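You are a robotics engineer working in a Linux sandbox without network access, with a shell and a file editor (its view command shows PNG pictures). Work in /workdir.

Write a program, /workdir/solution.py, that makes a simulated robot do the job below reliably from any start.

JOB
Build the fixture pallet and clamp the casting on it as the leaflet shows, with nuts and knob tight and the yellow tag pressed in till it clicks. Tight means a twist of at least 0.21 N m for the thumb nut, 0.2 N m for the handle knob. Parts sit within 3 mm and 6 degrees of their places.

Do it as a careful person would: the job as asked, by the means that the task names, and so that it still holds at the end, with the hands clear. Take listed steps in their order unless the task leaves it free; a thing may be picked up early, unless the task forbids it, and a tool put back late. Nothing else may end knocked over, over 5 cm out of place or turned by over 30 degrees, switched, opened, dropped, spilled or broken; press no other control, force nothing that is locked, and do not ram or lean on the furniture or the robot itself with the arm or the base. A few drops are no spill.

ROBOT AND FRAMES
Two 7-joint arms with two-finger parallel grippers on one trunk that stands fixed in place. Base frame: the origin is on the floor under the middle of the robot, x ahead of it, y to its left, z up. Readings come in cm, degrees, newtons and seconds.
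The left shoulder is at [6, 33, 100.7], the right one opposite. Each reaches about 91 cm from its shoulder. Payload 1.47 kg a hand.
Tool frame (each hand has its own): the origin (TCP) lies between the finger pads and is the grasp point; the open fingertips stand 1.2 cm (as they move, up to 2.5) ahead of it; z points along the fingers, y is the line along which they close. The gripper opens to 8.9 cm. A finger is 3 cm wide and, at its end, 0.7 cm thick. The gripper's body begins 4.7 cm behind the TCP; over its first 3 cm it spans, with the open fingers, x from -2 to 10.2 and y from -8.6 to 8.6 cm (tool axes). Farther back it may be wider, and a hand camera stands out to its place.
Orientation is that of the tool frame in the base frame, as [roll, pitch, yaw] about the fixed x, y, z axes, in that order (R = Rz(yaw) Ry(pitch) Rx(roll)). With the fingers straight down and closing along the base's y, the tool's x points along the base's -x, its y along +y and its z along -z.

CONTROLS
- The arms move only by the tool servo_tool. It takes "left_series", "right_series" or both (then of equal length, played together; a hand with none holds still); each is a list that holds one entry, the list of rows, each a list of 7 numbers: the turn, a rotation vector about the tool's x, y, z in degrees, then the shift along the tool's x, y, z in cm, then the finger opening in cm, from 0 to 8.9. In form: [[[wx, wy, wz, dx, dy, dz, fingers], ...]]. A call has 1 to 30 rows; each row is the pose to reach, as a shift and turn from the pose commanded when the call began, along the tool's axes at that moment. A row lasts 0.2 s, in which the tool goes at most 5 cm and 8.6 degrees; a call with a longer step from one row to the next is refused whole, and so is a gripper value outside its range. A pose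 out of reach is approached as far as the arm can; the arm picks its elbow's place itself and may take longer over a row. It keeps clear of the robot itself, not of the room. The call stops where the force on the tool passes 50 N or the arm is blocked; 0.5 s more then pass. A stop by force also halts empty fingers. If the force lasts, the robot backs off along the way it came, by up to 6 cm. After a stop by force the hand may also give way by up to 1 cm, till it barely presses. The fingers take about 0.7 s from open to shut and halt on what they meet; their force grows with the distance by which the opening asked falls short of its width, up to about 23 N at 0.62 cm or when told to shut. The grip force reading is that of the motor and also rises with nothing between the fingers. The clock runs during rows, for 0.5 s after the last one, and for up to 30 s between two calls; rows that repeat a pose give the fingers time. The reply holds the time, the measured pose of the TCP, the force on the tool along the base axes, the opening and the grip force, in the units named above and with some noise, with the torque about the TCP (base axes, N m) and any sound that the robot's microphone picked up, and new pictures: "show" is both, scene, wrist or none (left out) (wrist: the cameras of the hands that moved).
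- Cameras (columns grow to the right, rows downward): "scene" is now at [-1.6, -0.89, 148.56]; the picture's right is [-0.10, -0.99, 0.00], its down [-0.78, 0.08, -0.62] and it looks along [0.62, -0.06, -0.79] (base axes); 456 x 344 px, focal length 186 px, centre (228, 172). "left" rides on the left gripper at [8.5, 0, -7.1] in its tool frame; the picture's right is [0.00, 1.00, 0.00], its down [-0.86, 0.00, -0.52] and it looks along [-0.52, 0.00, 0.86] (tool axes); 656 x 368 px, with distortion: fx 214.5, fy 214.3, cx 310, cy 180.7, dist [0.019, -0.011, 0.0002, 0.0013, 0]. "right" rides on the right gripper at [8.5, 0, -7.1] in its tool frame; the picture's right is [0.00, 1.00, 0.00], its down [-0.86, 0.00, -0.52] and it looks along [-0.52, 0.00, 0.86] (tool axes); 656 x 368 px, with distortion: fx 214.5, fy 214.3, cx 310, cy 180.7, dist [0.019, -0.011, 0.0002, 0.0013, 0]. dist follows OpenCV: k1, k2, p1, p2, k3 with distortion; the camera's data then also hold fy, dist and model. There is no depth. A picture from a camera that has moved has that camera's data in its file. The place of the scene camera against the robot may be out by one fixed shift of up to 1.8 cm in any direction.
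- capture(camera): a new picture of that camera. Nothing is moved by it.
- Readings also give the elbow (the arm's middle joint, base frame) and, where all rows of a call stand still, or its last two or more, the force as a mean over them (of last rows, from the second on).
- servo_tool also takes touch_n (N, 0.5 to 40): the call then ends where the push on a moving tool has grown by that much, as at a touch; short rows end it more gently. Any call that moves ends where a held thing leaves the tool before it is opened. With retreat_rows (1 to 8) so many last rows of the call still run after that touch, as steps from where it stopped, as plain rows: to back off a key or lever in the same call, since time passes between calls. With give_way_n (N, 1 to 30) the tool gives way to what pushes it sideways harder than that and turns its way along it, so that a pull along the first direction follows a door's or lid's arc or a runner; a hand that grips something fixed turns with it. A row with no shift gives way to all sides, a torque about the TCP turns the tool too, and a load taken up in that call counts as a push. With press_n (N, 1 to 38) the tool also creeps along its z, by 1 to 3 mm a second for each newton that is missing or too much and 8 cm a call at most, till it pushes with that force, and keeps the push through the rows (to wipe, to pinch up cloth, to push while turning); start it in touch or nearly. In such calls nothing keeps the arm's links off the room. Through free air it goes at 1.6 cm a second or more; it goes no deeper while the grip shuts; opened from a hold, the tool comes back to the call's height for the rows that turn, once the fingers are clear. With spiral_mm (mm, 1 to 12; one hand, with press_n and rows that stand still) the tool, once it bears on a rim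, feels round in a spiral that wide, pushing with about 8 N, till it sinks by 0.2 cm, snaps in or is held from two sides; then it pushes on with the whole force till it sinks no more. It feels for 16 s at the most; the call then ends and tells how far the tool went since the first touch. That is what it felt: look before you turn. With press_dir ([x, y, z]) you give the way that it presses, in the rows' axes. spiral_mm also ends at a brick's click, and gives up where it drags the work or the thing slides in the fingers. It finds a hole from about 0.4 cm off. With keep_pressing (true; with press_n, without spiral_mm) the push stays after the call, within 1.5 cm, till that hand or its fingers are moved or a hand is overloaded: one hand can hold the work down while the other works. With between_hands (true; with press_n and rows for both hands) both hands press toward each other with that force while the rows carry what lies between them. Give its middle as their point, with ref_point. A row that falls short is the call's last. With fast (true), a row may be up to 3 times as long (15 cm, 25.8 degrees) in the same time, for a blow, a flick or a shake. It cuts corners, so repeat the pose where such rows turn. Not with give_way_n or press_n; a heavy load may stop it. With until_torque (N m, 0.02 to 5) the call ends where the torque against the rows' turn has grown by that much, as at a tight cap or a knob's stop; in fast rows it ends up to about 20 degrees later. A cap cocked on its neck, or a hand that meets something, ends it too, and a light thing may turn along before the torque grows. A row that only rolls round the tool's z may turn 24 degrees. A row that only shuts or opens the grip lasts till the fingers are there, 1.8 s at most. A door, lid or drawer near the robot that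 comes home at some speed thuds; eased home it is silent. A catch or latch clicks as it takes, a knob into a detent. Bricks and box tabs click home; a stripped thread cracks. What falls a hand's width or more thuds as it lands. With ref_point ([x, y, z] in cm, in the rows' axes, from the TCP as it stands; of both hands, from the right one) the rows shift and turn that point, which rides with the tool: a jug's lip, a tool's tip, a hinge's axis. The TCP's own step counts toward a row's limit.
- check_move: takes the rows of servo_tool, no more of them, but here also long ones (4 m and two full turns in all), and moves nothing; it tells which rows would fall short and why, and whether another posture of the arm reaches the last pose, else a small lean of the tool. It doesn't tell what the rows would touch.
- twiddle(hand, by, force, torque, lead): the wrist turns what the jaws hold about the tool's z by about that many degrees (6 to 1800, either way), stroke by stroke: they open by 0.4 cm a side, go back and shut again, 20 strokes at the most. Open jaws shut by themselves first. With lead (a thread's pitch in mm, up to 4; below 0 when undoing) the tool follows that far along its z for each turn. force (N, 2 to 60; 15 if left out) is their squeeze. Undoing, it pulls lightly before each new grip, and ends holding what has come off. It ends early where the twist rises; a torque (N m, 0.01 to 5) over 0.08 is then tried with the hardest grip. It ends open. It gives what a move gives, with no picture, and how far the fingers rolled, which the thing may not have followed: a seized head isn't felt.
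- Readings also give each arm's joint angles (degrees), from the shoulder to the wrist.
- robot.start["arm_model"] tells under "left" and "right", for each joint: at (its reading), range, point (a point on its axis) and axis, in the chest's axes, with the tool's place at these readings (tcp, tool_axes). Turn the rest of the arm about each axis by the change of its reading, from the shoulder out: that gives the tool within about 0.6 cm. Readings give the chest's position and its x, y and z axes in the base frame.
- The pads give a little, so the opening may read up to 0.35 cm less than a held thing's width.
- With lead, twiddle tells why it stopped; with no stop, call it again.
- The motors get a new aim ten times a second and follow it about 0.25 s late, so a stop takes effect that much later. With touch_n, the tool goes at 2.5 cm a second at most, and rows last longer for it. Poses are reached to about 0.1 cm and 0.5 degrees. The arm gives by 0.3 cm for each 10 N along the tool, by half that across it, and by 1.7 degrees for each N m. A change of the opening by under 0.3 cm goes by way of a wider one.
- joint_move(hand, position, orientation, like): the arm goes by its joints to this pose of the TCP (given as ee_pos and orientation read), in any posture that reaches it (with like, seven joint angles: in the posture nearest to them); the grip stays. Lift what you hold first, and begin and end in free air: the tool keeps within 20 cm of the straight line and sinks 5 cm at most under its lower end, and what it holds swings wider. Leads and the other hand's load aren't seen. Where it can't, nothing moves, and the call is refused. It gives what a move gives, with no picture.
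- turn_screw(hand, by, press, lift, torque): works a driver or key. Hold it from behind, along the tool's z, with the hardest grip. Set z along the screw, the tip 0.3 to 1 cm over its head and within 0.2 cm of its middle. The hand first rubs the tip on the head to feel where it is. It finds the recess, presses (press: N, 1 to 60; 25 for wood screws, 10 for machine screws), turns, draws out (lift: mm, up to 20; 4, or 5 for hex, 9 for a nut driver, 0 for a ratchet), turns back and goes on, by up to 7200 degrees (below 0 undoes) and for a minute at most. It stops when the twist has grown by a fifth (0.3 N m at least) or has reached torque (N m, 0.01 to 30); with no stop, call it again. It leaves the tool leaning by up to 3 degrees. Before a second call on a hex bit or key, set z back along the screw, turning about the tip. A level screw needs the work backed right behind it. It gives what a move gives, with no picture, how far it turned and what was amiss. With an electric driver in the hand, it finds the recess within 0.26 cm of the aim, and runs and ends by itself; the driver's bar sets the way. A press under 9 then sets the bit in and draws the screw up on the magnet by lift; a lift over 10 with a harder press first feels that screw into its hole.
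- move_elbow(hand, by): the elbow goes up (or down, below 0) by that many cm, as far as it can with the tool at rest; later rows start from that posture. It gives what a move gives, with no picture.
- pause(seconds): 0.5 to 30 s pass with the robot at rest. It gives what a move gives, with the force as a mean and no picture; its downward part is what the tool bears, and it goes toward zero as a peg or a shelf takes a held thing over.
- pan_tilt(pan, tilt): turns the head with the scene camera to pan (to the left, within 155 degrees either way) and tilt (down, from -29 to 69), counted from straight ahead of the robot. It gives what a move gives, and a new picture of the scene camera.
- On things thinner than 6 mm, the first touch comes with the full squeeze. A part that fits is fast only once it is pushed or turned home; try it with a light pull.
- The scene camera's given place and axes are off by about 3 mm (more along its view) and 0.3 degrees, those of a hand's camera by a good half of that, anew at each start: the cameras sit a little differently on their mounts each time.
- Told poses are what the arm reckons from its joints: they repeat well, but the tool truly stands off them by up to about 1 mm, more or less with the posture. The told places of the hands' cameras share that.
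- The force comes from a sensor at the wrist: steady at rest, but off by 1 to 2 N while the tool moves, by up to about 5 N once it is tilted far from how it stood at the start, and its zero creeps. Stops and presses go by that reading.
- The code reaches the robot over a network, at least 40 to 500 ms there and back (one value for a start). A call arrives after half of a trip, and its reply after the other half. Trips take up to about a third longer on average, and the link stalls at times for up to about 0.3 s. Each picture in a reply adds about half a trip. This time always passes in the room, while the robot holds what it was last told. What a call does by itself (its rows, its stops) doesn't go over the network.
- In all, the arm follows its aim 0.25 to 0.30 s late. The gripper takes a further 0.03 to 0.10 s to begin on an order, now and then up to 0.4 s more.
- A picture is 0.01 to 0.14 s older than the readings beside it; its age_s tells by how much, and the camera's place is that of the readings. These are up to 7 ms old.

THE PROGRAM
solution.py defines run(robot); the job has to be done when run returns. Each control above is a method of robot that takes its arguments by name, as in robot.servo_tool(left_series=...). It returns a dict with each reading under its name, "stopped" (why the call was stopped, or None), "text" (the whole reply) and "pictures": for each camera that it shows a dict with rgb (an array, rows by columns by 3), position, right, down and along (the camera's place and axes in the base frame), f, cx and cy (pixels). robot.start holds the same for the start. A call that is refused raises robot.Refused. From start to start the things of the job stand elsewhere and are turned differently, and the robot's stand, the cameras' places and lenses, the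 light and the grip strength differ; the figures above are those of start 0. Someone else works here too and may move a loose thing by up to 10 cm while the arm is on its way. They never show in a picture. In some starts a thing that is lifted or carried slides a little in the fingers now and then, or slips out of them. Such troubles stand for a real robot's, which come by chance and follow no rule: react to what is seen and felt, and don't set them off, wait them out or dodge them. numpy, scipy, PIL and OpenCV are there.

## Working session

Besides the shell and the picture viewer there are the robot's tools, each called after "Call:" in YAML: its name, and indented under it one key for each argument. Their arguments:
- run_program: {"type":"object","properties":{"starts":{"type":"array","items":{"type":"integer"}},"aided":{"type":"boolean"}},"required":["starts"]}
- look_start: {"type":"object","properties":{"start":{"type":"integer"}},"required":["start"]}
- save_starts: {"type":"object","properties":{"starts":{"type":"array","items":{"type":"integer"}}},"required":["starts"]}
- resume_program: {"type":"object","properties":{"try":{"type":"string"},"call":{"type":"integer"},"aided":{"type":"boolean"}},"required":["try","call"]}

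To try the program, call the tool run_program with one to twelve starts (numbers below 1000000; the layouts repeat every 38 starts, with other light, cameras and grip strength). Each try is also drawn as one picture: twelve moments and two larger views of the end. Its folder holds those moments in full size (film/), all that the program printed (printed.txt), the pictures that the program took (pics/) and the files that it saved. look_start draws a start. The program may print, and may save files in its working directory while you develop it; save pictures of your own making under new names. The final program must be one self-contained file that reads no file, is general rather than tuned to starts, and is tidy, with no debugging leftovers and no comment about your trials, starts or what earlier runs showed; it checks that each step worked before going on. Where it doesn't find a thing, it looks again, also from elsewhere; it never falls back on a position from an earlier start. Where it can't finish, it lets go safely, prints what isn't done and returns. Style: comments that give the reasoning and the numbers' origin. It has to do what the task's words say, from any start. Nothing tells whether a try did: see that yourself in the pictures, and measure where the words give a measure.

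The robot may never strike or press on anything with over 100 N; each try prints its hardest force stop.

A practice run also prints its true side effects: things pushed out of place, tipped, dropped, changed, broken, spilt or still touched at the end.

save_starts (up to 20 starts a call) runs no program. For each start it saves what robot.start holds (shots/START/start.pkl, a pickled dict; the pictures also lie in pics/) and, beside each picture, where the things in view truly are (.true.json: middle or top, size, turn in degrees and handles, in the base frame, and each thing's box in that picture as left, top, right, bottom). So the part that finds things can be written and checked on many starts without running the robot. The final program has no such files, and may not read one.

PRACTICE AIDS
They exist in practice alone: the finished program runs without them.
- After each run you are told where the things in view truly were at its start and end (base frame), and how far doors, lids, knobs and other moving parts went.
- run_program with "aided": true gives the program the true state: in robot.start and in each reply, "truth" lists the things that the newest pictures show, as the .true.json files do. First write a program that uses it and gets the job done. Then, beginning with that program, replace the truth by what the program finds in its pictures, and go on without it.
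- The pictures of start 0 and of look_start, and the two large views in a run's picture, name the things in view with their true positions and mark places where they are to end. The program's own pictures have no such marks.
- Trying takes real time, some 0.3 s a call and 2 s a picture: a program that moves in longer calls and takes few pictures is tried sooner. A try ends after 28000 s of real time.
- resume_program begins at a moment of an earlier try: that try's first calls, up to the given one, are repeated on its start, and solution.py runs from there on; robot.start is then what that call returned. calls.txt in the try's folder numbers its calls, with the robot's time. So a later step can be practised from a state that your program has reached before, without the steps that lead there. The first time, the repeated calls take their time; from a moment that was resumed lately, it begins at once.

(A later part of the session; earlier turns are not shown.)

```bash
cd /workdir; cat src/8_job.py
```

```text
# ---------------------------------------------------------------- the leaflet's steps

class Step:
    """One part to fit: its seat in the pallet's frame, and how far above the seat it first meets its bush or stud."""

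    def __init__(self, shape, guide, bottom, yaw=0.0, hole=0.0):
        self.shape, self.entry = shape, guide[2] - bottom
        self.seat = pose((guide[0], guide[1], bottom - shape.low)) @ spin(Z, yaw) @ pose((-hole, 0, 0))
        self.screwed = shape in (NUT, KNOB)
        self.lift = max(self.entry, CLAMP_STUDS[0, 2] - bottom) + SLIDE     # it has to get over the clamp studs
        self.drop = 0.35 if shape is WASHER else 0.0        # the pads reach below a washer


# Each part's bottom is the top of the one under it. The far posts go first, while the near ones are not yet in the way.
STEPS = ([Step(POST, bush, -1.1) for bush in BUSHES[:4]]
         + [Step(TAG, BUSHES[5], -0.6), Step(DATUM, BUSHES[4], -1.1)]
         + [Step(PILLAR, CENTRE_STUD, 0), Step(SPIGOT, CENTRE_STUD, 4.6), Step(NUT, CENTRE_STUD, 7.5)]
         + [Step(BLOCK, HANDLE_STUD, TONGUE, 90), Step(KNOB, HANDLE_STUD, TONGUE + 2.2)]
         + [Step(SLEEVE, stud, 0) for stud in CLAMP_STUDS]
         + [Step(CASTING, CENTRE_STUD, 5.5, 90)]
         + [Step(FINGER, stud, 8.9, bearing(-stud), -1.1) for stud in CLAMP_STUDS]
         + [Step(WASHER, stud, 9.9) for stud in CLAMP_STUDS]
         + [Step(NUT, stud, 10.4) for stud in CLAMP_STUDS])

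# The survey: each camera's x and y from the pallet's middle, and the tool's lean and roll. The pictures overlap all
# over the table and show the pallet from three sides for the calibration.
SURVEY = {'left': [(-5, 46, 0, 0), (5, 44, 25, 0), (-5, 26, 0, 0), (6, 14, 20, 0), (-4, 2, 0, -80), (-4, 8, 0, 70),
                   (-10, 34, 0, 50), (-14, 42, 0, -20), (5, 34, 25, 0)],
          'right': [(-5, -50, 0, 0), (6, -50, 25, 0), (6, -33, 25, 0), (-5, -32, 0, 0), (-16, -42, 0, -50), (-5, -24, 0, 50),
                    (7, -14, 25, 0), (-6, -6, 0, -70), (-6, 0, 0, 80)]}
SIGHT = np.array([-0.515, 0, 0.857])    # where a hand's camera looks, in the tool frame
PITCH = 0.11                            # of the threads, as the nuts were seen to sink
TWIST = 0.3                             # N m: 0.21 is asked; the rest covers the torque sensor's error


class Job:
    def __init__(self, robot):
        self.robot, self.world, self.sounds = robot, None, []
        self.arms = {side: Arm(robot, side, self.sounds) for side in SIDES}
        self.at_seat = None     # the part that has been brought to the present step's seat

    # ---------------------------------------------------------------- getting about

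    def obstacles(self, *without):
        return Obstacles(self.world.heights(without))

    def lifts(self, arm, tools):
        """A part is carried low, since it bounces and rolls far if it falls from high; unless another one is missing."""
        if not arm.held:
            return self.obstacles().lifts(tools, arm.opening)
        missing = sum(thing.pose is None for thing in self.world.things) > 1
        return self.obstacles().lifts(tools, arm.opening, apply(arm.hold, arm.held.shape.surface[::3]), 9 if missing else 2)

    def above(self, arm, tool):
        """The pose over tool from which the hand, with what it holds, can travel freely."""
        return raised(tool, self.lifts(arm, tool[None])[0])

    def travel(self, arm, goal, **options):
        """Takes a hand up, across and down to goal, once the other hand is out of the way."""
        for other in self.arms.values():
            if other is not arm and difference(other.at, PARKED[other.side])[0] > 3:
                self.fly(other, PARKED[other.side])
        self.fly(arm, goal, **options)
        if difference(arm.at, goal)[0] > 1:     # a joint has got to its end
            self.unwind(arm)
            self.fly(arm, goal, **options)

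    def fly(self, arm, goal, **options):
        way = arm.way_to(goal)
        if arm.held:
            way[1:-1, 2, 3] = way[[0, -1], 2, 3].min()
        need = way[:, 2, 3] + self.lifts(arm, way)
        # The way climbs gently and has a single crest, so that cutting its corners costs no clearance.
        along = np.linalg.norm(way[:, :2, 3] - way[0, :2, 3], axis=1)
        need = (need - (1.2 if arm.held else 0.6) * abs(along[:, None] - along)).max(1)
        way[:, 2, 3] = np.minimum(np.maximum.accumulate(need), np.maximum.accumulate(need[::-1])[::-1])
        pace, swing = (1, 8) if not arm.held else (0.55, 4.5) if arm.held.shape is CASTING else (0.65, 8)
        legs = [paced(leg, step * pace, swing) for leg, step in (([arm.at, way[0]], 3), (way, 4.5), ([way[-1], goal], 2.5))]
        arm.aim = arm.at
        # The last pose is held for a row: a picture is older than its readings.
        if follow({arm: np.concatenate(legs + [[goal]])}, **options)['stopped']:
            self.still_held(arm)
            raise Mishap(f'the {arm.side} hand was stopped on its way')

    def withdraw(self, arm):
        """Straight up into free air."""
        arm.line(self.above(arm, arm.aim))

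    def unwind(self, arm):
        """The arms pick their elbows' places themselves, and over many moves the shoulder joints wind up against each other."""
        self.fly(arm, PARKED[arm.side])
        arm.relax()
        note('unwound', arm.side, arm.joints)  # dev

    # ---------------------------------------------------------------- looking

    def sweep(self, pallet):
        """Both cameras' pictures of the whole table, from 29 cm above it."""
        views = {side: [] for side in SIDES}
        for stations in zip(*SURVEY.values()):
            paths = {}
            for (side, arm), (x, y, lean, roll) in zip(self.arms.items(), stations):
                eye = np.r_[pallet[:2, 3] + (x, y), 103]
                axes = reaching(side, eye, lean, roll)
                goals = pose(eye - axes @ CAMERA - np.outer(np.arange(30), unit((eye - SHOULDERS[side]) * (1, 1, 0))), axes)
                goal = goals[np.argmax(posture(side, goals)[0] < 62)]       # drawn in till it is within reach
                arm.aim, paths[arm] = arm.at, np.concatenate([paced(arm.way_to(goal)), [goal]])
            follow(paths, show='wrist')
            for side, arm in self.arms.items():
                views[side].append(arm.view())
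        return views

    def survey(self):
        """Finds the pallet, the cameras' true mounts, the rack, the leaflet and the parts."""
        follow({arm: paced(arm.way_to(PARKED[side])) for side, arm in self.arms.items()})
        for pan in (0, 12, -12):
            scene = View(self.robot.pan_tilt(pan=pan, tilt=48)['pictures']['scene'])
            rough = rough_pallet(scene)
            if rough is not None:
                views = self.sweep(rough)
                pallet, errors, sightings = calibrate(views, rough)
                if sightings >= 6:
                    break
        else:
            raise Mishap('the pallet is not to be seen')
        scene.told[:3, 3] += pallet[:3, 3] - rough[:3, 3]
        for side, arm in self.arms.items():
            arm.mount, arm.error = views[side][0].mount, errors[side]
            arm.read(arm.reply)
            for view in views[side]:
                view.told[:3, 3] -= arm.error
        views = views['left'] + views['right']
        self.world = World(pallet)
        self.world.find_rack(views)
        self.world.find_leaflet(views, scene)
        self.world.identify(self.world.things, views)
        self.world.remember(views)
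        note('survey', pallet[:3, 3], bearing(pallet[:3, 0]), errors, sightings, self.world)  # dev

    def survey_again(self):
        for arm in self.arms.values():
            self.fly(arm, PARKED[arm.side])
        # Each time from a little elsewhere, in case something was hidden.
        views = sum(self.sweep(pose(RANDOM.uniform((-4, -5, 0), (0, 5, 0))) @ self.world.pallet).values(), [])
        self.world.find_rack(views)
        self.world.identify([thing for thing in self.world.loose() if thing is not self.at_seat and not thing.perched], views)
        note('survey again', self.world)  # dev

    def look_at(self, place, seen=(), distance=17):
        """A picture of a place, from a side that differs from those already seen."""
        choices, obstacles = [], self.obstacles()
        lean, roll = grid((0, 20, 40), np.arange(-150, 151, 30)).T
        for side, arm in self.arms.items():
            axes = reaching(side, place, lean, roll)
            tools = pose(place - axes @ (CAMERA + distance * SIGHT), axes)
            tools = raised(tools, obstacles.lifts(tools, OPEN))
            eyes = apply(tools, [CAMERA])[:, 0]
            far, turned = difference(tools, arm.at)
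            cost = strain(side, tools) + far / 25 + turned / 180 + np.linalg.norm(eyes - place, axis=1) / 8 \
                + np.interp(angle(eyes - place, Z), (10, 25, 35, 70), (2, 0, 0, 3))      # slanting views tell most
            cost += 4 * ramp(-np.min([angle(eyes - place, v.eye - place) for v in seen] + [np.full(len(eyes), 90)], 0), -45, 0)
            sight = place + (eyes - place)[:, None] * np.linspace(0.25, 0.9, 12)[:, None]
            cost += 3 * (sight[..., 2] < obstacles.top(sight, 0.8)).any(1)
            choices.append((cost.min(), side, tools[cost.argmin()]))
        cost, side, tool = min(choices, key=lambda choice: choice[0])
        if not np.isfinite(cost):
            raise Mishap('a place is out of sight')
        self.travel(self.arms[side], tool, show='wrist')
        return self.arms[side].view()

    def seek(self, thing, place, views=()):
        """Looks for a thing that was moved or dropped near place; if it isn't there, all over the table."""
        views = [*views, self.look_at(place, views, 27)]
        self.world.identify([thing], views, place, 16)
        for _ in range(2):      # one picture doesn't tell which way up it lies
            note('seek', thing)  # dev
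            seen = thing.merit > 0.7 * SURE[thing.shape]
            views.append(self.look_at(thing.place if seen else place, views, 19 if seen else 27))
            self.world.identify([thing], views, place, 16)
            note('sought', thing)  # dev
            [snap(f'sought {thing.merit:.2f}', thing.shape, thing.pose, v) for v in views[-2:] if thing.pose is not None]  # dev
            if seen and thing.merit > 0.75 * SURE[thing.shape]:
                return
        if thing.merit < 0.75 * SURE[thing.shape]:
            self.survey_again()

    def confirm(self, thing, view):
        """Corrects a thing's pose from a close picture; one in doubt is also seen from another side."""
        world, shape, place = self.world, thing.shape, thing.place
        world.hide([view], world.others(thing))
        T, score = world.refine(shape, thing.pose, [view], 0.25)
        snap(f'look {score:.2f} was {thing.merit:.2f} {T[:3, 3] - place}', shape, T, view)  # dev
        stayed = np.linalg.norm(T[:3, 3] - place) < 0.7 and score > max(0.5 * thing.merit, 0.2)
        if stayed and (thing.checked or abs(T[2, 2]) > 0.999 and world.sure(Thing(shape, T, score + 0.08))):
            thing.pose, thing.checked = thing.pose if thing.leaning else T, 1
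        else:
            views, before = [view, self.look_at(place, [view])], thing.checked
            world.identify([thing], views, place, 3)
            note('second look', thing)  # dev
            [snap(f'second {thing.merit:.2f}', shape, thing.pose, v) for v in views if thing.pose is not None]  # dev
            if thing.merit > 0.55 * SURE[shape]:
                thing.checked = 1 + before * (np.linalg.norm(thing.place - place) < 0.7)
            else:
                world.blanks.append((shape, place))
                self.seek(thing, place, views)
        self.notice(view, thing)

    def notice(self, view, known):
        """Follows up other loose things that the picture no longer shows where they were."""
        world = self.world
        for thing in world.others(known):
            if thing.placed or thing.perched or thing.shape is CASTING or np.linalg.norm(view.eye - thing.place) > 28:
                continue
            world.hide([view], world.others(thing))
            if view.sees(apply(thing.pose, thing.shape.surface[::5])).all() and \
                    world.refine(thing.shape, thing.pose, [view], 0.2)[1] < 0.3 * thing.merit:
                found = world.search(thing.shape, [view], world.others(thing), thing.place, 12, count=1)
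                note('notice', thing, found[:1])  # dev
                if found and found[0].merit > 0.9 * SURE[thing.shape]:
                    thing.pose, thing.merit, thing.leaning, thing.checked = found[0].pose, found[0].merit, False, 0

    def check_hold(self, arm, view):
        """Notices if the part has slid down or swung between the pads.

        The pose that it was gripped in is known better than one picture can tell, so only a clear change counts.
        """
        shape, start = arm.held.shape, arm.at @ arm.hold
        level = unit(np.cross(arm.at[:3, 1], Z))
        axes = np.transpose([level, arm.at[:3, 1], np.cross(level, arm.at[:3, 1])])
        to_beat = max(fit(shape, start, [view], (0.06, 0.04, 0.08, 0, 1.5, 0), axes, 5, held=True)[1], 0.15) + 0.2
        slide, swing = grid(span(0, min(SLIDE, 2 * shape.radius), 0.25), np.arange(-30, 31, 5)).T
        poses = pose(arm.at[:3, 3]) @ spin(axes[:, 1], swing) @ pose(-arm.at[:3, 3]) @ raised(start, -slide)
        T, score = max((fit(shape, T, [view], (0.1, 0, 0.15, 0, 3, 0), axes, 6, held=True)
                        for T in poses[np.argsort(-merit(shape, poses, [view], 1.5, held=True))[:3]]), key=lambda r: r[1])
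        pixels = np.hypot(*np.subtract(view.project(shape.surface, T), view.project(shape.surface, start))[:2]).max()
        snap(f'hold {to_beat - 0.2:.2f} other {score:.2f} {(T - start)[:3, 3] @ axes} {turn_of(T[:3, :3] @ start[:3, :3].T) @ axes[:, 1]:.0f} px {pixels:.0f}', shape, start, view, T)  # dev
        if score > to_beat and pixels > 3:
            note('slide')  # dev
            arm.hold = inverse(arm.at) @ T

    def bush_offset(self, view, seat):
        """The arm's error at this posture, from how the bushes near the seat appear shifted."""
        shifts, weights = [np.zeros(3)], [0.1]
        for k, u, v in sight_bushes(view, self.world.pallet, 0.4):
            bush, ray = self.world.on_pallet(BUSHES[k]), view.pose[:3, :3] @ inverse(view.K) @ (u, v, 1)
            shifts.append(view.eye + ray * (bush[2] - view.eye[2]) / ray[2] - bush)
            weights.append(1 / (1 + np.linalg.norm((bush - seat[:3, 3])[:2]) / 3))
            note('  bush', k, shifts[-1], weights[-1])  # dev
        return np.average(shifts, 0, weights)

    # ---------------------------------------------------------------- taking and putting

    def fetch(self, planner, things):
        """Picks up the best of the things; returns the plan that it was picked up for."""
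        looked = None
< truncated lines 258-400 >
..., plan.goal, SLIDE)
        height = self.poise(arm, plan.goal, 1)[2, 3]
        arm.lower(height - 0.3, 4, height)
        thing.pose = self.world.settled(thing.shape, pose((arm.at @ arm.hold)[None, :3, 3], plan.goal[:3, :3]))[0]
        thing.leaning, thing.moved = False, True
        self.let_go(arm)

    def insert(self, arm, step, seat):
        """Lowers the held part into its bush or onto its stud; tells whether it was felt to go all the way."""
        height = self.poise(arm, seat, step.entry + 1)[2, 3]
        # A nut gets only as far as the thread's start, 0.15 to 0.5 past the stud's tip.
        home = step.entry - 0.15 if step.screwed else 0.22
        left = arm.lower(height + step.drop, 5, height + step.entry)
        note(f'  insert left {left:.2f} of {step.entry:.2f}', (arm.at - seat @ inverse(arm.hold))[:2, 3], arm.force)  # dev
        self.still_held(arm)
        if left > home:
            guided = arm.feel_round()
            left = arm.lower(height + step.drop, 8)
            note(f'  spiral {guided} left {left:.2f}', (arm.at - seat @ inverse(arm.hold))[:2, 3], arm.force)  # dev
            self.still_held(arm)
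            if not (guided or step.screwed or left + step.drop < step.entry - 0.35):
                raise Mishap(f'the {step.shape.name} does not go in')
        return left <= home

    def snapped(self):
        return self.sounds[-1:] == ['snap']

    def click(self, tag):
        """Presses on the tag's top till it is heard to snap in. In a grip, it rather slides between the pads."""
        for force in (12, 20, 28):
            cost, arm, tool = touching(tag.place[None] + TAG.high * Z, self.obstacles(tag), self.arms)
            if not self.snapped() and np.isfinite(cost):
                self.press(arm, tool, force)
                note('  press', force, self.sounds, arm.at[2, 3] - tool[2, 3])  # dev
                self.let_go(arm)
        if not self.snapped():
            raise Mishap('the tag does not click')

    # ---------------------------------------------------------------- screwing

    def start_thread(self, arm):
        """Turns the held nut with a light push till a pull shows that the thread has caught."""
        for _ in range(4):
            middle = (arm.at @ arm.hold)[:3, 3]
            arc = pose(middle) @ spin(Z, -np.arange(10, 201, 10)) @ pose(-middle) @ arm.aim
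            free = strain(arm.side, arc) + self.obstacles().cost(arc, arm.width) < LAST_RESORT
            degrees = max(10 * np.argmin(np.r_[free, False]), 50)
            arm.line(raised(arm.aim, -0.2))         # 4 N, by the arm's give
            turned, _ = arm.swivel(middle, degrees, PITCH * degrees / 360, until_torque=0.15)
            arm.line(raised(arm.aim, 0.2))
            before = arm.at[2, 3]
            arm.line(raised(arm.aim, 0.3))
            note(f'  thread turned {turned:.0f} rise {arm.at[2, 3] - before:.2f}', arm.force)  # dev
            self.still_held(arm)
            if arm.at[2, 3] - before < 0.17:
                arm.line(raised(arm.aim, -0.3))
                return
            arm.swivel(middle, -turned)
            arm.lower(arm.at[2, 3] - 1, 4, arm.at[2, 3] - 0.3)
            arm.feel_round()
            arm.line(raised(arm.aim, 0.1))
            arm.lower(arm.at[2, 3] - 1, 4, arm.at[2, 3] - 0.3)
        raise Mishap(f'the {arm.held.shape.name} does not take the thread')

    def screwing_grip(self, thing, seat):
        """The hand, its pose at the seat and the stroke that turn a nut fastest."""
        holds, _, costs = grips(thing.shape)
        poses = variants(thing.shape, seat)
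        centred = np.linalg.norm(np.cross(holds[:, :3, 3] - Z * np.mean(HANDLES[thing.shape][0][2:]), holds[:, :3, 2]), axis=1) < 0.6
        table = handling(thing.shape, poses, self.obstacles(thing), 1.5, centred)
        stroke = 15 * room_to_turn(table)
        straight = (holds[:, 2, 2] < -0.999) & (abs(holds[:, 0, 3]) < 0.01)
        seconds = 360 * (0.4 / np.where(straight, 24, 8) + 4 / np.maximum(stroke, 1))       # for one turn
        far = np.array([difference(seat, arm.at)[0] for arm in self.arms.values()])
        cost = seconds / 8 + 0.3 * table + 2 * costs + far[:, None, None] / 25
        k, p, g = np.unravel_index(cost.argmin(), cost.shape)
        if not np.isfinite(cost.min()) or stroke[k, p, g] < 30:
            raise Mishap(f'there is no room to turn the {thing.shape.name}')
        return self.arms[SIDES[k]], poses[p] @ holds[g], stroke[k, p, g]

    def stroke(self, arm, middle, degrees):
        """Turns the gripped nut, fast while it runs freely. Returns how far it got and whether it is tight.

        A slow turn ends where the twist has grown by TWIST, or the pads slip under nearly as much. The hand gives way
        a little at a stop, so this is done till enough twist is still to be read afterwards, or four times.
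        """
        idle, twists = arm.twist(middle), []
        turned, stopped = arm.swivel(middle, degrees, until_torque=0.12)
        note(f'  stroke {turned:.0f} {stopped}', arm.force, arm.torque)  # dev
        while stopped and degrees - turned > 10:
            more, stopped = arm.swivel(middle, min(degrees - turned, 120), pace=5, until_torque=TWIST)
            note(f'   slow +{more:.0f} {stopped} twist {arm.twist(middle) - idle:.2f}', arm.force, arm.torque)  # dev
            turned, twists = turned + more, twists + [abs(arm.twist(middle) - idle)]
            stopped |= twists[-1] > 0.8 * TWIST
            if stopped and len(twists) >= (2 if max(twists) > 0.75 * TWIST else 4):
                return turned, True
        return turned, False

    def tighten(self, thing, seat):
        """Runs a nut down its thread, stroke by stroke, till it is tight."""
        middle, width = thing.place.copy(), HANDLES[thing.shape][0][1]
        arm, tool, degrees = self.screwing_grip(thing, pose((*middle[:2], seat[2, 3])))
        tool_height = tool[2, 3] - seat[2, 3]       # over the nut's middle
        note('screwing', arm.side, degrees, angle(tool[:3, 2], -Z))  # dev
        opening = arm.opening = width + 2 * CLEARANCE + 0.1
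        over = raised(tool, middle[2] - seat[2, 3] + 2)
        self.travel(arm, over)
        arm.settle(over)
        if arm.lower(middle[2] + tool_height + 0.08, 7) > 0.3:
            raise Mishap(f'the fingers met something on the way to the {thing.shape.name}')
        arm.aim = pose((*tool[:2, 3], arm.aim[2, 3]), tool[:3, :3])
        for total in range(0, 14 * 360, degrees):       # the longest thread has 10 turns
            arm.grip(0)
            if abs(arm.gap - width) > 0.35:
                raise Mishap(f'the {thing.shape.name} is not on its stud')
            if not total:       # in case the thread has yet to catch
                arm.line(raised(arm.aim, -0.15))
            turned, tight = self.stroke(arm, middle, degrees)
            if tight:
                thing.pose = seat
                return self.let_go(arm)
            arm.grip(opening)
            arm.swivel(middle, -turned)
            thing.pose = raised(thing.pose, -min(PITCH * turned / 360, thing.place[2] - seat[2, 3]))
            if (lag := arm.aim[2, 3] - tool_height - thing.place[2]) > 0.25:
                arm.line(raised(arm.aim, -lag))
        arm.grip(0)     # it has not taken the thread, so it is lifted off again
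        arm.held, arm.hold, thing.pose = thing, inverse(arm.at) @ thing.pose, None
        raise Mishap(f'the {thing.shape.name} does not get tight')

    # ---------------------------------------------------------------- the job

    def inspect(self, step, seat, view, felt):
        """Makes sure from pictures that the part is on its seat, or a nut on its stud; if not, it counts as loose again.

        The pictures tell heights only to 0.5 cm. So if it was felt to go home, it takes more to doubt that.
        """
        world, shape, thing, views = self.world, step.shape, self.at_seat, [view]
        reckoned, thing.pose = thing.pose, None
        while True:
            world.hide(views, [other for other in world.others() if other.place[2] > seat[2, 3]
                               or np.linalg.norm((other.place - seat[:3, 3])[:2]) > 3])
            reach = (0.06, 0.06, 0.2, 0, 0, 0 if shape.round else 3)
            T, score = max((fit(shape, raised(seat, up), views, reach, rounds=6) for up in span(0, step.entry, 0.8)),
                           key=lambda result: result[1] - (0.15 if felt else 0.03) * (result[0][2, 3] > seat[2, 3] + 0.5))
            proud = T[2, 3] > seat[2, 3] + 0.5
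            snap(f'seated {score:.2f} {(T - seat)[:3, 3]} {difference(T, seat)[1]:.1f} felt {felt}', shape, T, views[-1], seat)  # dev
            if len(views) == 2 or felt and not proud and score > 0.55 * SURE[shape]:
                break
            views.append(self.look_at(seat[:3, 3], views))
        self.at_seat = None
        if score > (0.8 if felt and proud else 0.4) * SURE[shape]:
            if proud and not step.screwed or shape is TAG and not (felt or self.snapped()):
                thing.pose, thing.perched = T, True
                return
        elif felt:
            world.identify([thing], views, seat[:3, 3], 12)
            if thing.merit > 0.9 * SURE[shape] and np.linalg.norm((thing.place - seat[:3, 3])[:2]) > 1:
                return
        else:
            self.seek(thing, seat[:3, 3], views)
            if thing.pose is not None:
                return
        self.at_seat, thing.pose = thing, reckoned

    def bring(self, step, seat):
        """Fetches a part for the step, puts it on its seat and lets go; a nut is left with its thread caught."""
        world, planner = self.world, Planner(self.world, self.arms, step.shape, step)
        things = world.loose(step.shape)
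        if all(thing.pose is None for thing in things):
            self.survey_again()
        # One that has fallen on the pallet goes first.
        things = [thing for thing in things if thing.pose is not None and world.floor(thing.place) > PLATE - 1][:1] or things
        for _ in range(5):
            plan = self.fetch(planner, things)
            if plan.final:
                break
            self.set_down(plan)
            things = [plan.thing]
        else:
            raise Mishap(f'the {step.shape.name} does not come to lie well')
        arm, thing, goal = self.arms[plan.side], plan.thing, raised(plan.goal, -step.drop)
        view = self.carry(arm, goal, 7.5 if step.shape is CASTING else step.entry + SLIDE)
        if step.shape in (POST, TAG, DATUM):
            goal = pose(self.bush_offset(view, goal)) @ goal
        self.at_seat, thing.pose = thing, None
        felt = self.insert(arm, step, goal)
        if step.screwed:
            self.start_thread(arm)
            thing.pose, arm.held = pose((*(arm.at @ arm.hold)[:2, 3], seat[2, 3] + step.entry - 0.4)), None
            arm.grip(arm.gap + 2 * CLEARANCE + 0.1)
            return
        if step.shape is TAG:
            arm.lower(arm.at[2, 3] - 1.2, 10)
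        thing.pose = seat
        self.let_go(arm, show='wrist')
        self.inspect(step, seat, arm.view(), felt or step.shape is TAG)
        if not self.at_seat:
            raise Mishap(f'the {step.shape.name} is not on its seat')

    def fit_part(self, step):
        """One step of the leaflet. After a mishap at the seat it first sees how far the part got."""
        seat = self.world.pallet @ step.seat
        for arm in self.arms.values():
            if max(abs(arm.joints[[0, 2, 4]])) > 100:
                self.unwind(arm)
        if self.at_seat:
            if self.at_seat.pose is None:       # it slipped from the fingers there
                self.at_seat.pose = raised(seat, (step.entry - 0.3) * step.screwed)
            self.inspect(step, seat, self.look_at(seat[:3, 3]), False)
        if not self.at_seat:
            if step.shape in (SLEEVE, CASTING):
                self.clear_round()
            self.bring(step, seat)
        if step.screwed:
            self.tighten(self.at_seat, seat)
        if step.shape is TAG:
            self.click(self.at_seat)
        self.at_seat.placed, self.at_seat = True, None

    def free_hands(self):
        """The hands go up and put down what they hold. Returns what has to be looked for, and where."""
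        doubtful = []
        for arm in self.arms.values():
            arm.aim, thing = arm.at, arm.held
            if not thing and arm.opening == 0:
                self.let_go(arm)
            self.withdraw(arm)
            if thing and arm.gap > 0.4:
                arm.width, self.at_seat = float(arm.gap), None
                self.put_aside(arm)
            if thing and thing is not self.at_seat:
                doubtful.append((thing, np.r_[arm.at[:2, 3], TABLE + 2]))
            arm.held = None
            arm.grip(OPEN)
        return doubtful

    def put_aside(self, arm):
        """Sets the held part down in the attitude that it has, on the handiest free spot."""
        thing, now = arm.held, arm.at @ arm.hold
        spots = np.reshape(Planner(self.world, self.arms, thing.shape).spots(thing, 20)[0], (-1, 1, 3))
        goals = pose(spots, turn(np.outer(np.arange(0, 360, 30), Z)) @ now[:3, :3]).reshape(-1, 4, 4)
        goals = self.world.settled(thing.shape, goals)
        tools = goals @ inverse(arm.hold)
        cost = strain(arm.side, tools) + strain(arm.side, raised(tools, 12)) + np.dot((1 / 30, 1 / 180), difference(tools, arm.at)) \
            + np.minimum(self.obstacles().cost(tools, arm.width), LAST_RESORT)
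        self.set_down(Plan(0, thing, arm.side, now, 0, goals[cost.argmin()], False))

    def insist(self, step):
        for attempt in range(7):
            try:
                if attempt:
                    for thing, place in self.free_hands():
                        self.seek(thing, place)
                if attempt == 3:        # something that was moved unseen may be in the way
                    self.survey_again()
                return self.fit_part(step)
            except (Mishap, self.robot.Refused) as mishap:
                print(f'{step.shape.name}: {mishap}')
                note('MISHAP', mishap)  # dev
        raise Mishap(f'the {step.shape.name} could not be fitted')

    def leave(self):
        for _ in range(3):
            with contextlib.suppress(Mishap, self.robot.Refused):
                if any(arm.opening < OPEN for arm in self.arms.values()):
                    self.free_hands()
                for arm in self.arms.values():
                    self.fly(arm, PARKED[arm.side])
                return


def run(robot):
    job, left = Job(robot), list(STEPS)
    begin(job, left)  # dev
    try:
        job.survey()
        while left:
            checkpoint(job, left[0])  # dev
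            job.insist(left[0])
            left.pop(0)
    except (Mishap, robot.Refused) as mishap:
        print(f'Stopped: {mishap}. Not done:', ', '.join(step.shape.name for step in left))
    if job.world:
        job.leave()
```

```bash
cd /workdir; cat src/6_arm.py; cat dev/drop.py
```

```text
# ---------------------------------------------------------------- the arms

SHOULDERS = {'left': np.array([6, 33, 100.7]), 'right': np.array([6, -33, 100.7])}
DOWN = np.diag([-1., 1., -1.])      # the tool pointing straight down
OPEN = 8.9
LAST_RESORT = 20    # the cost of a pose with the arm or the wrist almost straight, against about 1 for an awkward one
# Parked further in, the upper arm would have to pass through the vertical, where the shoulder joints wind up.
PARKED = {'left': pose((52, 62, 105), turn(Z * 180) @ DOWN), 'right': pose((52, -62, 105), turn(Z * 180) @ DOWN)}
RELAXED = [-32, 15, 0, 95, 0, 80, -32]      # about the joints there


class Mishap(Exception):
    """Something went wrong that looking again and another try may mend."""


def posture(side, T):
    """For tool poses, with the elbow up: the wrist's distance from the shoulder, its bend and its roll.

    The lengths are those of robot.start['arm_model']: upper arm 35.1, forearm 29.8 (cranked by 12.7 degrees),
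    and the tool 24.7 ahead of the wrist and 7.6 beside it.
    """
    z = T[..., :3, 2]
    flange = T[..., :3, 3] - 24.7 * z - SHOULDERS[side]
    beside = unit((flange + 20 * z) * (1, 1, 0))
    for _ in range(6):
        wrist = flange - 7.6 * beside
        distance = np.linalg.norm(wrist, axis=-1, keepdims=True)
        corner = np.arccos(np.clip((35.1 ** 2 + distance ** 2 - 29.8 ** 2) / (2 * 35.1 * distance), -1, 1))
        slope = np.arcsin(wrist[..., 2:] / distance) - corner - np.radians(12.7)
        forearm = unit(wrist * (1, 1, 0)) * np.cos(slope) + Z * np.sin(slope)
        beside = unit(forearm - np.sum(forearm * z, -1, keepdims=True) * z)
    # Where the wrist would have to bend backwards, the arm keeps it about straight and swings its elbow.
    forwards = unit(flange - np.sum(flange * z, -1, keepdims=True) * z)
    bent = np.sum(beside * forwards, -1) > 0
    beside = np.where(bent[..., None], beside, forwards)
    return (np.linalg.norm(flange - 7.6 * beside, axis=-1), angle(forearm, z) * bent,
            bearing(np.einsum('...i,...ij->...j', beside, T[..., :3, :3])))


def strain(side, T):
    """0 for easy tool poses, rising towards the stretched arm, the straight wrist and the roll's stops; inf beyond."""
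    distance, bend, roll = posture(side, T)
    behind = T[..., 0, 3] - 24.7 * T[..., 0, 2]      # how far the wrist stays from the trunk
    possible = (distance < 64) & (distance > 17) & (bend < 150) & (abs(roll) < 166) & (behind > 20)
    cost = 1.5 * ramp(distance, 58, 63) ** 2 + ramp(-bend, -38, -18) ** 2 + 0.5 * ramp(abs(roll), 130, 166) ** 2 \
        + ramp(-distance, -24, -17) + ramp(-behind, -26, -20) + LAST_RESORT * ((distance > 63) | (bend < 18))
    return np.where(possible, cost, np.inf)


def reaching(side, place, lean, roll):
    """Tool axes that lean outwards from the shoulder; at a roll of 0 the camera is on the far side."""
    outwards = bearing(place - SHOULDERS[side])
    return turn(Z * outwards) @ turn(np.multiply.outer(lean, -Y)) @ turn(np.multiply.outer(np.add(roll, 180), Z)) @ DOWN


def raised(T, by):
    return pose(T[..., :3, 3] + np.multiply.outer(by, Z), T[..., :3, :3])


def difference(a, b):
    """The distance and the angle between poses."""
    cosine = (np.sum(a[..., :3, :3] * b[..., :3, :3], (-1, -2)) - 1) / 2
    return np.linalg.norm(a[..., :3, 3] - b[..., :3, 3], axis=-1), np.degrees(np.arccos(np.clip(cosine, -1, 1)))


def paced(waypoints, step=4.5, swing=8.0, ease=True):
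    """One pose a row along the waypoints, at most step and swing apart; with ease it starts and ends slowly."""
    waypoints = np.array(waypoints)
    distance, turned = difference(waypoints[:-1], waypoints[1:])
    times = np.r_[0, np.cumsum(np.maximum(distance / step, turned / swing) + 1e-6)]
    shares = np.ones(int(np.ceil(times[-1] + (1.2 if ease and times[-1] > 0.4 else 0))))
    shares[[0, -1]] = 0.4 if ease else 1
    when = np.minimum(np.cumsum(shares) / shares.sum() * times[-1], times[-1])
    places = np.transpose([np.interp(when, times, waypoints[:, i, 3]) for i in range(3)])
    return pose(places, Slerp(times, Rotation.from_matrix(waypoints[:, :3, :3]))(when).as_matrix())


def follow(paths, **options):
    """Moves arms together, each along its poses, in as few calls as the limits on rows allow."""
    length = max(map(len, paths.values()))
    paths = {arm: np.concatenate([path, path[[-1] * (length - len(path))]]) for arm, path in paths.items()}
    show, done = options.pop('show', 'none'), 0
    while done < length:
        rows = {arm: arm.rows(path[done:done + 30]) for arm, path in paths.items()}
        # Towards half a turn, rotation vectors run faster than the tool turns.
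        steps = np.max([np.linalg.norm(np.diff(r[:, :3], axis=0), axis=1) for r in rows.values()], 0)
        count = 1 + np.argmax(np.r_[steps, 9] > 8.5)
        reply = next(iter(paths)).robot.servo_tool(
            **{arm.side + '_series': [r[:count].tolist()] for arm, r in rows.items()},
            show=show if done + count == length else 'none', **options)
        short = 'out of reach' in reply['text']
        for arm, path in paths.items():
            arm.read(reply)
            if not (reply['stopped'] or short):
                arm.aim = path[done + count - 1]
            elif 'touch_n' in options or 'until_torque' in options:     # the aim stays on the way, as far as the tool got
                way = paced([arm.aim, *path[done:done + count]], 0.02, 0.3, False)
                arm.aim = way[np.dot((1, 0.03), difference(way, arm.at)).argmin()]
            else:
                arm.aim = arm.at
        if reply['stopped'] or short:
            break
        done += count
    return reply


class Arm:
    """at is the tool's measured pose and aim the pose last asked for; they differ where the tool bears on something."""

    def __init__(self, robot, side, sounds):
        self.robot, self.side, self.sounds = robot, side, sounds
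        self.mount, self.error = np.eye(4), np.zeros(3)     # from the calibration
        self.opening = OPEN
        self.held = self.hold = self.width = None           # the thing in the hand, its pose in the tool frame, the gap
        self.read(robot.start)
        self.aim = self.at

    def read(self, reply):
        place, orientation, self.force, self.torque, self.gap, self.joints = (
            np.array(reply[f'{self.side}_{name}'], float)
            for name in ('ee_pos', 'orientation', 'force', 'torque', 'finger_gap', 'joint angles'))
        self.at = pose(place - self.error, Rotation.from_euler('xyz', orientation, degrees=True).as_matrix())
        self.roll = self.joints[6] if self.side == 'left' else -self.joints[6]
        self.reply = reply
        self.sounds += re.findall('snap|pop', ' '.join(re.findall('^heard.*', reply['text'], re.MULTILINE)))

    def rows(self, poses):
        local = inverse(self.aim) @ poses
        return np.c_[turn_of(local[:, :3, :3]), local[:, :3, 3], np.full(len(poses), self.opening)]

    def view(self):
        """The picture of the last reply, or a new one."""
        pictures = self.reply.get('pictures') or {}
        picture = pictures.get(self.side) or self.robot.capture(camera=self.side)['pictures'][self.side]
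        view = View(picture, self.mount, float(self.gap))
        view.told[:3, 3] -= self.error
        return view

    def way_to(self, goal):
        """Poses about 2 cm apart from here to goal, turning the way round that the wrist's stops allow."""
        ends = np.array([self.at, goal])
        leans = align(-Z, ends[:, :3, 2])
        yaws = bearing((turn(-leans) @ ends[:, :3, :3] @ DOWN)[:, :, 0])
        swept = np.diff(bearing(ends[:, :3, 3] - SHOULDERS[self.side]))[0] + posture(self.side, goal)[2] - self.roll
        yaws[1] = yaws[0] + swept + wrap(yaws[1] - yaws[0] - swept)
        t = np.linspace(0, 1, 2 + int(max(difference(*ends)[0] / 2, abs(yaws[1] - yaws[0]) / 6, difference(*ends)[1] / 4)))
        mix = np.c_[1 - t, t]
        return pose(mix @ ends[:, :3, 3], turn(mix @ leans) @ turn(np.outer(mix @ yaws, Z)) @ DOWN)

    def line(self, goal, step=3.0, swing=8.0, **options):
        """Straight to goal, starting from the pose last asked for. Tells whether it was stopped."""
        return bool(follow({self: paced([self.aim, goal], step, swing, 'touch_n' not in options)}, **options)['stopped'])

    def settle(self, goal):
        """In free air: brings the measured pose to goal. The servo scatters by 0.06 cm, so finer tries gain nothing."""
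        for within in (0.05, 0.14, 0.2):
            distance, turned = difference(self.at, goal)
            self.aim = self.at
            if distance < within and turned < 7 * within:
                return
            if self.line(goal, 1.5, 4.0):
                raise Mishap(f'the {self.side} hand met something')
        if difference(self.at, goal)[0] > 0.25:
            raise Mishap(f'the {self.side} arm does not get there')

    def grip(self, opening, **options):
        self.opening = opening
        follow({self: np.array([self.aim])}, **options)

    def lower(self, height, force=5, rim=-np.inf):
        """Lowers the tool to that height or till it bears on something; returns how far above the height it stays.

        A stop comes 0.25 s late, so it goes slowly at the end and about the height of a rim that it may meet.
        The moving sensor gives false touches, and a chamfer first feels like a stop. So it goes on, from where it
        was pushed aside to, for as long as it gains depth.
        """
        for tries in range(8):
            before, heights = self.at[2, 3], [self.aim[2, 3]]
            while len(heights) < 2 or heights[-1] > height:
                step = min(0.5, max(0.25, heights[-1] - height - 0.4), max(0.12, abs(heights[-1] - rim) - 0.35))
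                heights.append(max(heights[-1] - step, height - 0.08))
            place = (self.at if tries else self.aim)[:2, 3]
            stopped = follow({self: pose([(*place, z) for z in heights[1:]], self.aim[:3, :3])}, touch_n=force)['stopped']
            if not stopped or self.at[2, 3] < height + 0.1 or before - self.at[2, 3] < 0.06:
                break
        return self.at[2, 3] - height

    def feel_round(self):
        """Presses down in a spiral. Tells whether the held part found its hole or stud, or was already held by it."""
        reply = follow({self: np.array([self.aim] * 2)}, press_n=6, spiral_mm=3, press_dir=(-self.aim[2, :3]).tolist())
        self.aim = self.at
        return 'it sank and bears again' in reply['text']

    def twist(self, middle):
        """The torque on the tool about the vertical through middle, in N m."""
        return self.torque[2] + np.cross((self.at[:3, 3] - middle) / 100, self.force)[2]

    def relax(self):
        """From the parked pose, back to the relaxed posture; it stays as it is if the way there is barred."""
        with contextlib.suppress(self.robot.Refused):
            self.read(self.robot.joint_move(hand=self.side, position=PARKED[self.side][:3, 3].tolist(),
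                                            orientation=[180, 0, 0], like=RELAXED))
            self.aim = self.at

    def swivel(self, middle, degrees, sink=0.0, pace=24.0, **options):
        """Turns the tool clockwise about the vertical through middle. Returns how far it got, and whether it was stopped."""
        start = self.aim
        if angle(start[:3, 2], -Z) < 0.7 and np.linalg.norm((start[:3, 3] - middle)[:2]) < 0.02 and not sink:
            # Rows that only roll may be three times as long as others.
            angles, roll = np.linspace(0, degrees, 1 + int(np.ceil(abs(degrees) / pace)))[1:], self.roll
            rows = [[0, 0, float(a), 0, 0, 0, self.opening] for a in angles]
            self.read(self.robot.servo_tool(**{self.side + '_series': [rows]}, **options))
            turned = roll - self.roll if self.reply['stopped'] else degrees
            self.aim = start @ spin(Z, turned)
        else:
            shares = np.linspace(0, 1, 1 + int(np.ceil(abs(degrees) / min(pace, 8))))[1:]
            path = pose(middle - np.outer(shares, sink * Z)) @ spin(Z, -degrees * shares) @ pose(-middle) @ start
            follow({self: path}, **options)
            turned = degrees * shares[difference(path, self.aim)[1].argmin()]
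        return turned, bool(self.reply['stopped'])


# ---- drop test: each listed step's part is let fall once on its way; nuts are only started
_follow, _insist, _seek = follow, Job.insist, Job.seek


def follow(paths, **options):
    arm = next(iter(paths))
    if len(paths) == 1 and arm.held and DEV.get('drop') is arm.held.shape and len(paths[arm]) > 11 and 'touch_n' not in options:
        DEV['drop'] = None
        n = int(RANDOM.integers(8, 11))
        rows = arm.rows(paths[arm][:n])
        rows[n - 2:, 6] = min(arm.width + 1.5, 8.9)
        arm.read(arm.robot.servo_tool(**{arm.side + '_series': [rows.tolist()]}))
        arm.aim = arm.at
        reply = dict(_follow({arm: np.array([arm.aim])}), stopped='drop test')
        note('DROP', arm.held.shape.name, arm.at[:3, 3], arm.gap)
        return reply
    return _follow(paths, **options)


def insist(self, step):
    DEV['drop'] = step.shape if STEPS.index(step) in CONFIG.get('drops', []) else None
    DEV['mishaps'] = 0
    try:
        _insist(self, step)
    except (Mishap, SystemError) as e:
        if 'real time' in str(e):
            raise
        note('FAILED', e)
        with contextlib.suppress(Mishap):
            self.free_hands()
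        self.at_seat = None
        if step.shape in (PILLAR, SPIGOT, BLOCK, SLEEVE, CASTING, FINGER, WASHER):
            DEV['skip'] = True


def seek(self, thing, place, views=()):
    _seek(self, thing, place, views)
    note('FOUND', thing, 'truth', [(t['centre'], t['tilt']) for t in DEV.get('truth') or [] if t['name'] == thing.shape.name])


def tighten(self, thing, seat):
    for a in self.arms.values():
        if a.opening < OPEN:
            self.let_go(a)


Job.insist, Job.seek, Job.tighten = insist, seek, tighten
```

```bash
cd /workdir; sed -n 255,403p src/8_job.py
```

```text
    def fetch(self, planner, things):
        """Picks up the best of the things; returns the plan that it was picked up for."""
        looked = None
        for _ in range(9):
            things = [thing for thing in things if thing.pose is not None]
            if not things:
                raise Mishap(f'no {planner.shape.name} is to be seen')
            plan = planner.best(things)
            note('plan', plan)  # dev
            if plan.cost > LAST_RESORT:
                unsure = [thing for thing in things if not (thing.checked or thing.perched or self.world.sure(thing))]
                for thing in unsure:
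                    self.confirm(thing, self.look_at(thing.place))
                if unsure or any(map(self.move_aside, planner.in_the_way(things))) or self.nudge(planner, things, plan.cost):
                    continue
            if not np.isfinite(plan.cost):
                self.world.blanks += [(thing.shape, thing.place) for thing in things]
                raise Mishap(f'there is no way to grip the {planner.shape.name}')
            arm, thing = self.arms[plan.side], plan.thing
            arm.opening = OPEN
            hover = self.above(arm, plan.grasp)
            far, turned = difference(arm.at, hover)
            # A picture from where the hand now is cancels most of the arm's and the camera's errors.
            if looked == (thing, arm) and (thing.checked or thing.perched) and far < 6 and turned < 35:
                self.pick(arm, plan)
                return plan
            self.travel(arm, hover, show='wrist')
            if not thing.perched and thing.checked < 2:
                self.confirm(thing, arm.view())
            looked = thing, arm
            things = [thing] if thing.checked or thing.perched else self.world.loose(thing.shape)
        raise Mishap(f'the {planner.shape.name} does not hold still in the pictures')

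    def move_aside(self, thing):
        """Puts a thing on a spot where it is out of the way; tells whether there was a way to."""
        planner = Planner(self.world, self.arms, thing.shape)
        possible = planner.best([thing]).cost < LAST_RESORT
        note('aside', thing, possible)  # dev
        if possible:
            self.set_down(self.fetch(planner, [thing]))
        return possible

    def press(self, arm, tool, force):
        """Brings the shut fingertips down on something that they meet at the pose tool; without a force, just to there."""
        arm.opening = 0
        self.travel(arm, raised(tool, 3))
        arm.settle(raised(tool, 3))
        arm.lower(tool[2, 3] - (force and 0.8 + 0.05 * force), force or 5, tool[2, 3])

    def nudge(self, planner, things, to_beat):
        """Slides one of the things into the open or pushes it over; tells whether there was a way to."""
        stuck = [thing for thing in things if planner.at_start(thing)[1].min() > LAST_RESORT]
        cost, thing, arm, tool, shift, force = min((way for thing in stuck for way in planner.nudges(thing)),
                                                   key=lambda way: way[0], default=[np.inf] * 6)
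        note('nudge', cost, thing, shift)  # dev
        if not cost < to_beat - HOP:
            return False
        self.press(arm, tool, force)
        options = dict(press_n=force, press_dir=(-arm.aim[2, :3]).tolist()) if force else dict(touch_n=10)
        follow({arm: paced([arm.aim, pose(shift) @ arm.aim], 0.5)}, **options)
        arm.aim = arm.at
        self.let_go(arm)
        self.seek(thing, thing.place + shift / 2)
        return True

    def clear_round(self):
        """The sleeves and the casting will stand in the fingers' way, so what lies close by the pallet is moved first."""
        world = self.world
        coming = [Thing(step.shape, world.pallet @ step.seat) for step in STEPS if step.shape in (SLEEVE, CASTING)]
        for thing in world.loose(FINGER) + world.loose(WASHER) + world.loose(NUT):
            if thing.pose is not None and np.linalg.norm(thing.place - world.pallet[:3, 3]) < 22:
                planner, gone = Planner(world, self.arms, thing.shape), world.loose(SLEEVE) + world.loose(CASTING)
                now, later = planner.at_start(thing)[1].min(), planner.at_start(thing, gone, coming)[1].min()
                if later > min(now + 1, 4.5):
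                    self.set_down(self.fetch(planner, [thing]))

    def pick(self, arm, plan):
        thing, grasp, width = plan.thing, plan.grasp, plan.width
        # As wide as there is room for: the closing fingers then make up for an error in the part's place.
        others, openings = self.obstacles(thing), np.minimum(width + CLEARANCE * np.array([7, 4, 2]), OPEN)
        arm.opening = next((opening for opening in openings if others.admit(grasp, width, opening)), openings[-1])
        # Quickly to 1 cm over whatever stands near the fingers, and from there by feel.
        near = raised(grasp, 1 - min(self.obstacles().room(grasp[None], hand_points(width, OPEN)[0], 1.6)[0], -1))
        over = raised(near, max(arm.at[2, 3] - near[2, 3], 0))
        arm.aim, thing.checked, thing.perched = arm.at, 0, False
        follow({arm: np.concatenate([paced([arm.at, over]), [over], paced([over, near], 2.5)])})
        arm.settle(near)
        if arm.lower(grasp[2, 3] + 0.08, 7) > 0.3:
            raise Mishap(f'the fingers met something on the way to the {thing.shape.name}')
        arm.grip(0)
        error = inverse(arm.at) @ grasp
        note('gripped', arm.gap, error[:3, 3], turn_of(error[:3, :3]))  # dev
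        if not -0.4 < arm.gap + SLANT * (thing.shape is CASTING) - width < 0.3:
            self.world.blanks += [(thing.shape, thing.place)] * int(arm.gap < width - 1)
            arm.grip(min(max(width, arm.gap) + 2 * CLEARANCE, OPEN))
            raise Mishap(f'the fingers did not close well on the {thing.shape.name}')
        # The pads centre the part along the closing line and leave it as it lay in their plane.
        arm.hold = pose(error[:3, 3] * (1, 0, 1), turn(turn_of(error[:3, :3]) * Y)) @ plan.hold
        if thing.shape is CASTING:
            arm.hold = arm.hold @ inverse(SAGGING)
        arm.held, arm.width, thing.pose = thing, float(arm.gap), None
        # Slowly at first, since it may be on a pin or in a hole.
        arm.line(raised(arm.aim, {SLEEVE: 4, CASTING: 7}.get(thing.shape, 1.5)), 1.0)

    def still_held(self, arm):
        if arm.held and abs(arm.gap - arm.width) > 0.35:
            raise Mishap(f'the {arm.held.shape.name} slipped from the fingers')

    def carry(self, arm, goal, height):
        """Brings the held part to that height over goal and sees how it sits in the fingers now."""
        self.still_held(arm)
        self.travel(arm, raised(goal, height) @ inverse(arm.hold), show='wrist')
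        self.still_held(arm)
        view = arm.view()
        if arm.held.shape is not CASTING:
            self.check_hold(arm, view)
            return view
        for reach in (0.7, 0.2):        # its sag changes as the hand leans to level it
            T, score = fit(CASTING, arm.at @ arm.hold, [view], np.array([1, 1, 1, 6, 6, 4]) * reach, rounds=12)
            snap(f'casting {score:.2f} {(T - arm.at @ arm.hold)[:3, 3]} {turn_of(T[:3, :3] @ (arm.at @ arm.hold)[:3, :3].T)}', CASTING, T, view)  # dev
            if score < 0.3:
                raise Mishap('the casting is not seen well in the hand')
            arm.hold = inverse(arm.at) @ T
            arm.aim = arm.at
            arm.line(raised(goal, height if reach > 0.5 else 4.5) @ inverse(arm.hold), 1.0, 2.5)
            arm.grip(0, show='wrist')
            view = arm.view()
        arm.hold = inverse(arm.at) @ fit(CASTING, arm.at @ arm.hold, [view], (0.15, 0.15, 0.15, 1, 1, 1), rounds=10)[0]
        return view

    def let_go(self, arm, **options):
        extra, arm.held = 1.8 * SLANT if arm.held and arm.held.shape is CASTING else 0.1, None
        arm.grip(min(arm.gap + 2 * CLEARANCE + extra, OPEN))
        self.withdraw(arm)
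        arm.grip(OPEN, **options)

    def poise(self, arm, goal, height):
        """Lines the held part up over goal, at least that high; returns the tool's pose with the part at goal."""
        tool = goal @ inverse(arm.hold)
        arm.settle(raised(tool, max(arm.at[2, 3] - tool[2, 3], height)))
        return tool

    def set_down(self, plan):
        """Puts the held part on a free spot, to be gripped anew."""
        arm, thing = self.arms[plan.side], plan.thing
        self.carry(arm, plan.goal, SLIDE)
        height = self.poise(arm, plan.goal, 1)[2, 3]
        arm.lower(height - 0.3, 4, height)
        thing.pose = self.world.settled(thing.shape, pose((arm.at @ arm.hold)[None, :3, 3], plan.goal[:3, :3]))[0]
```

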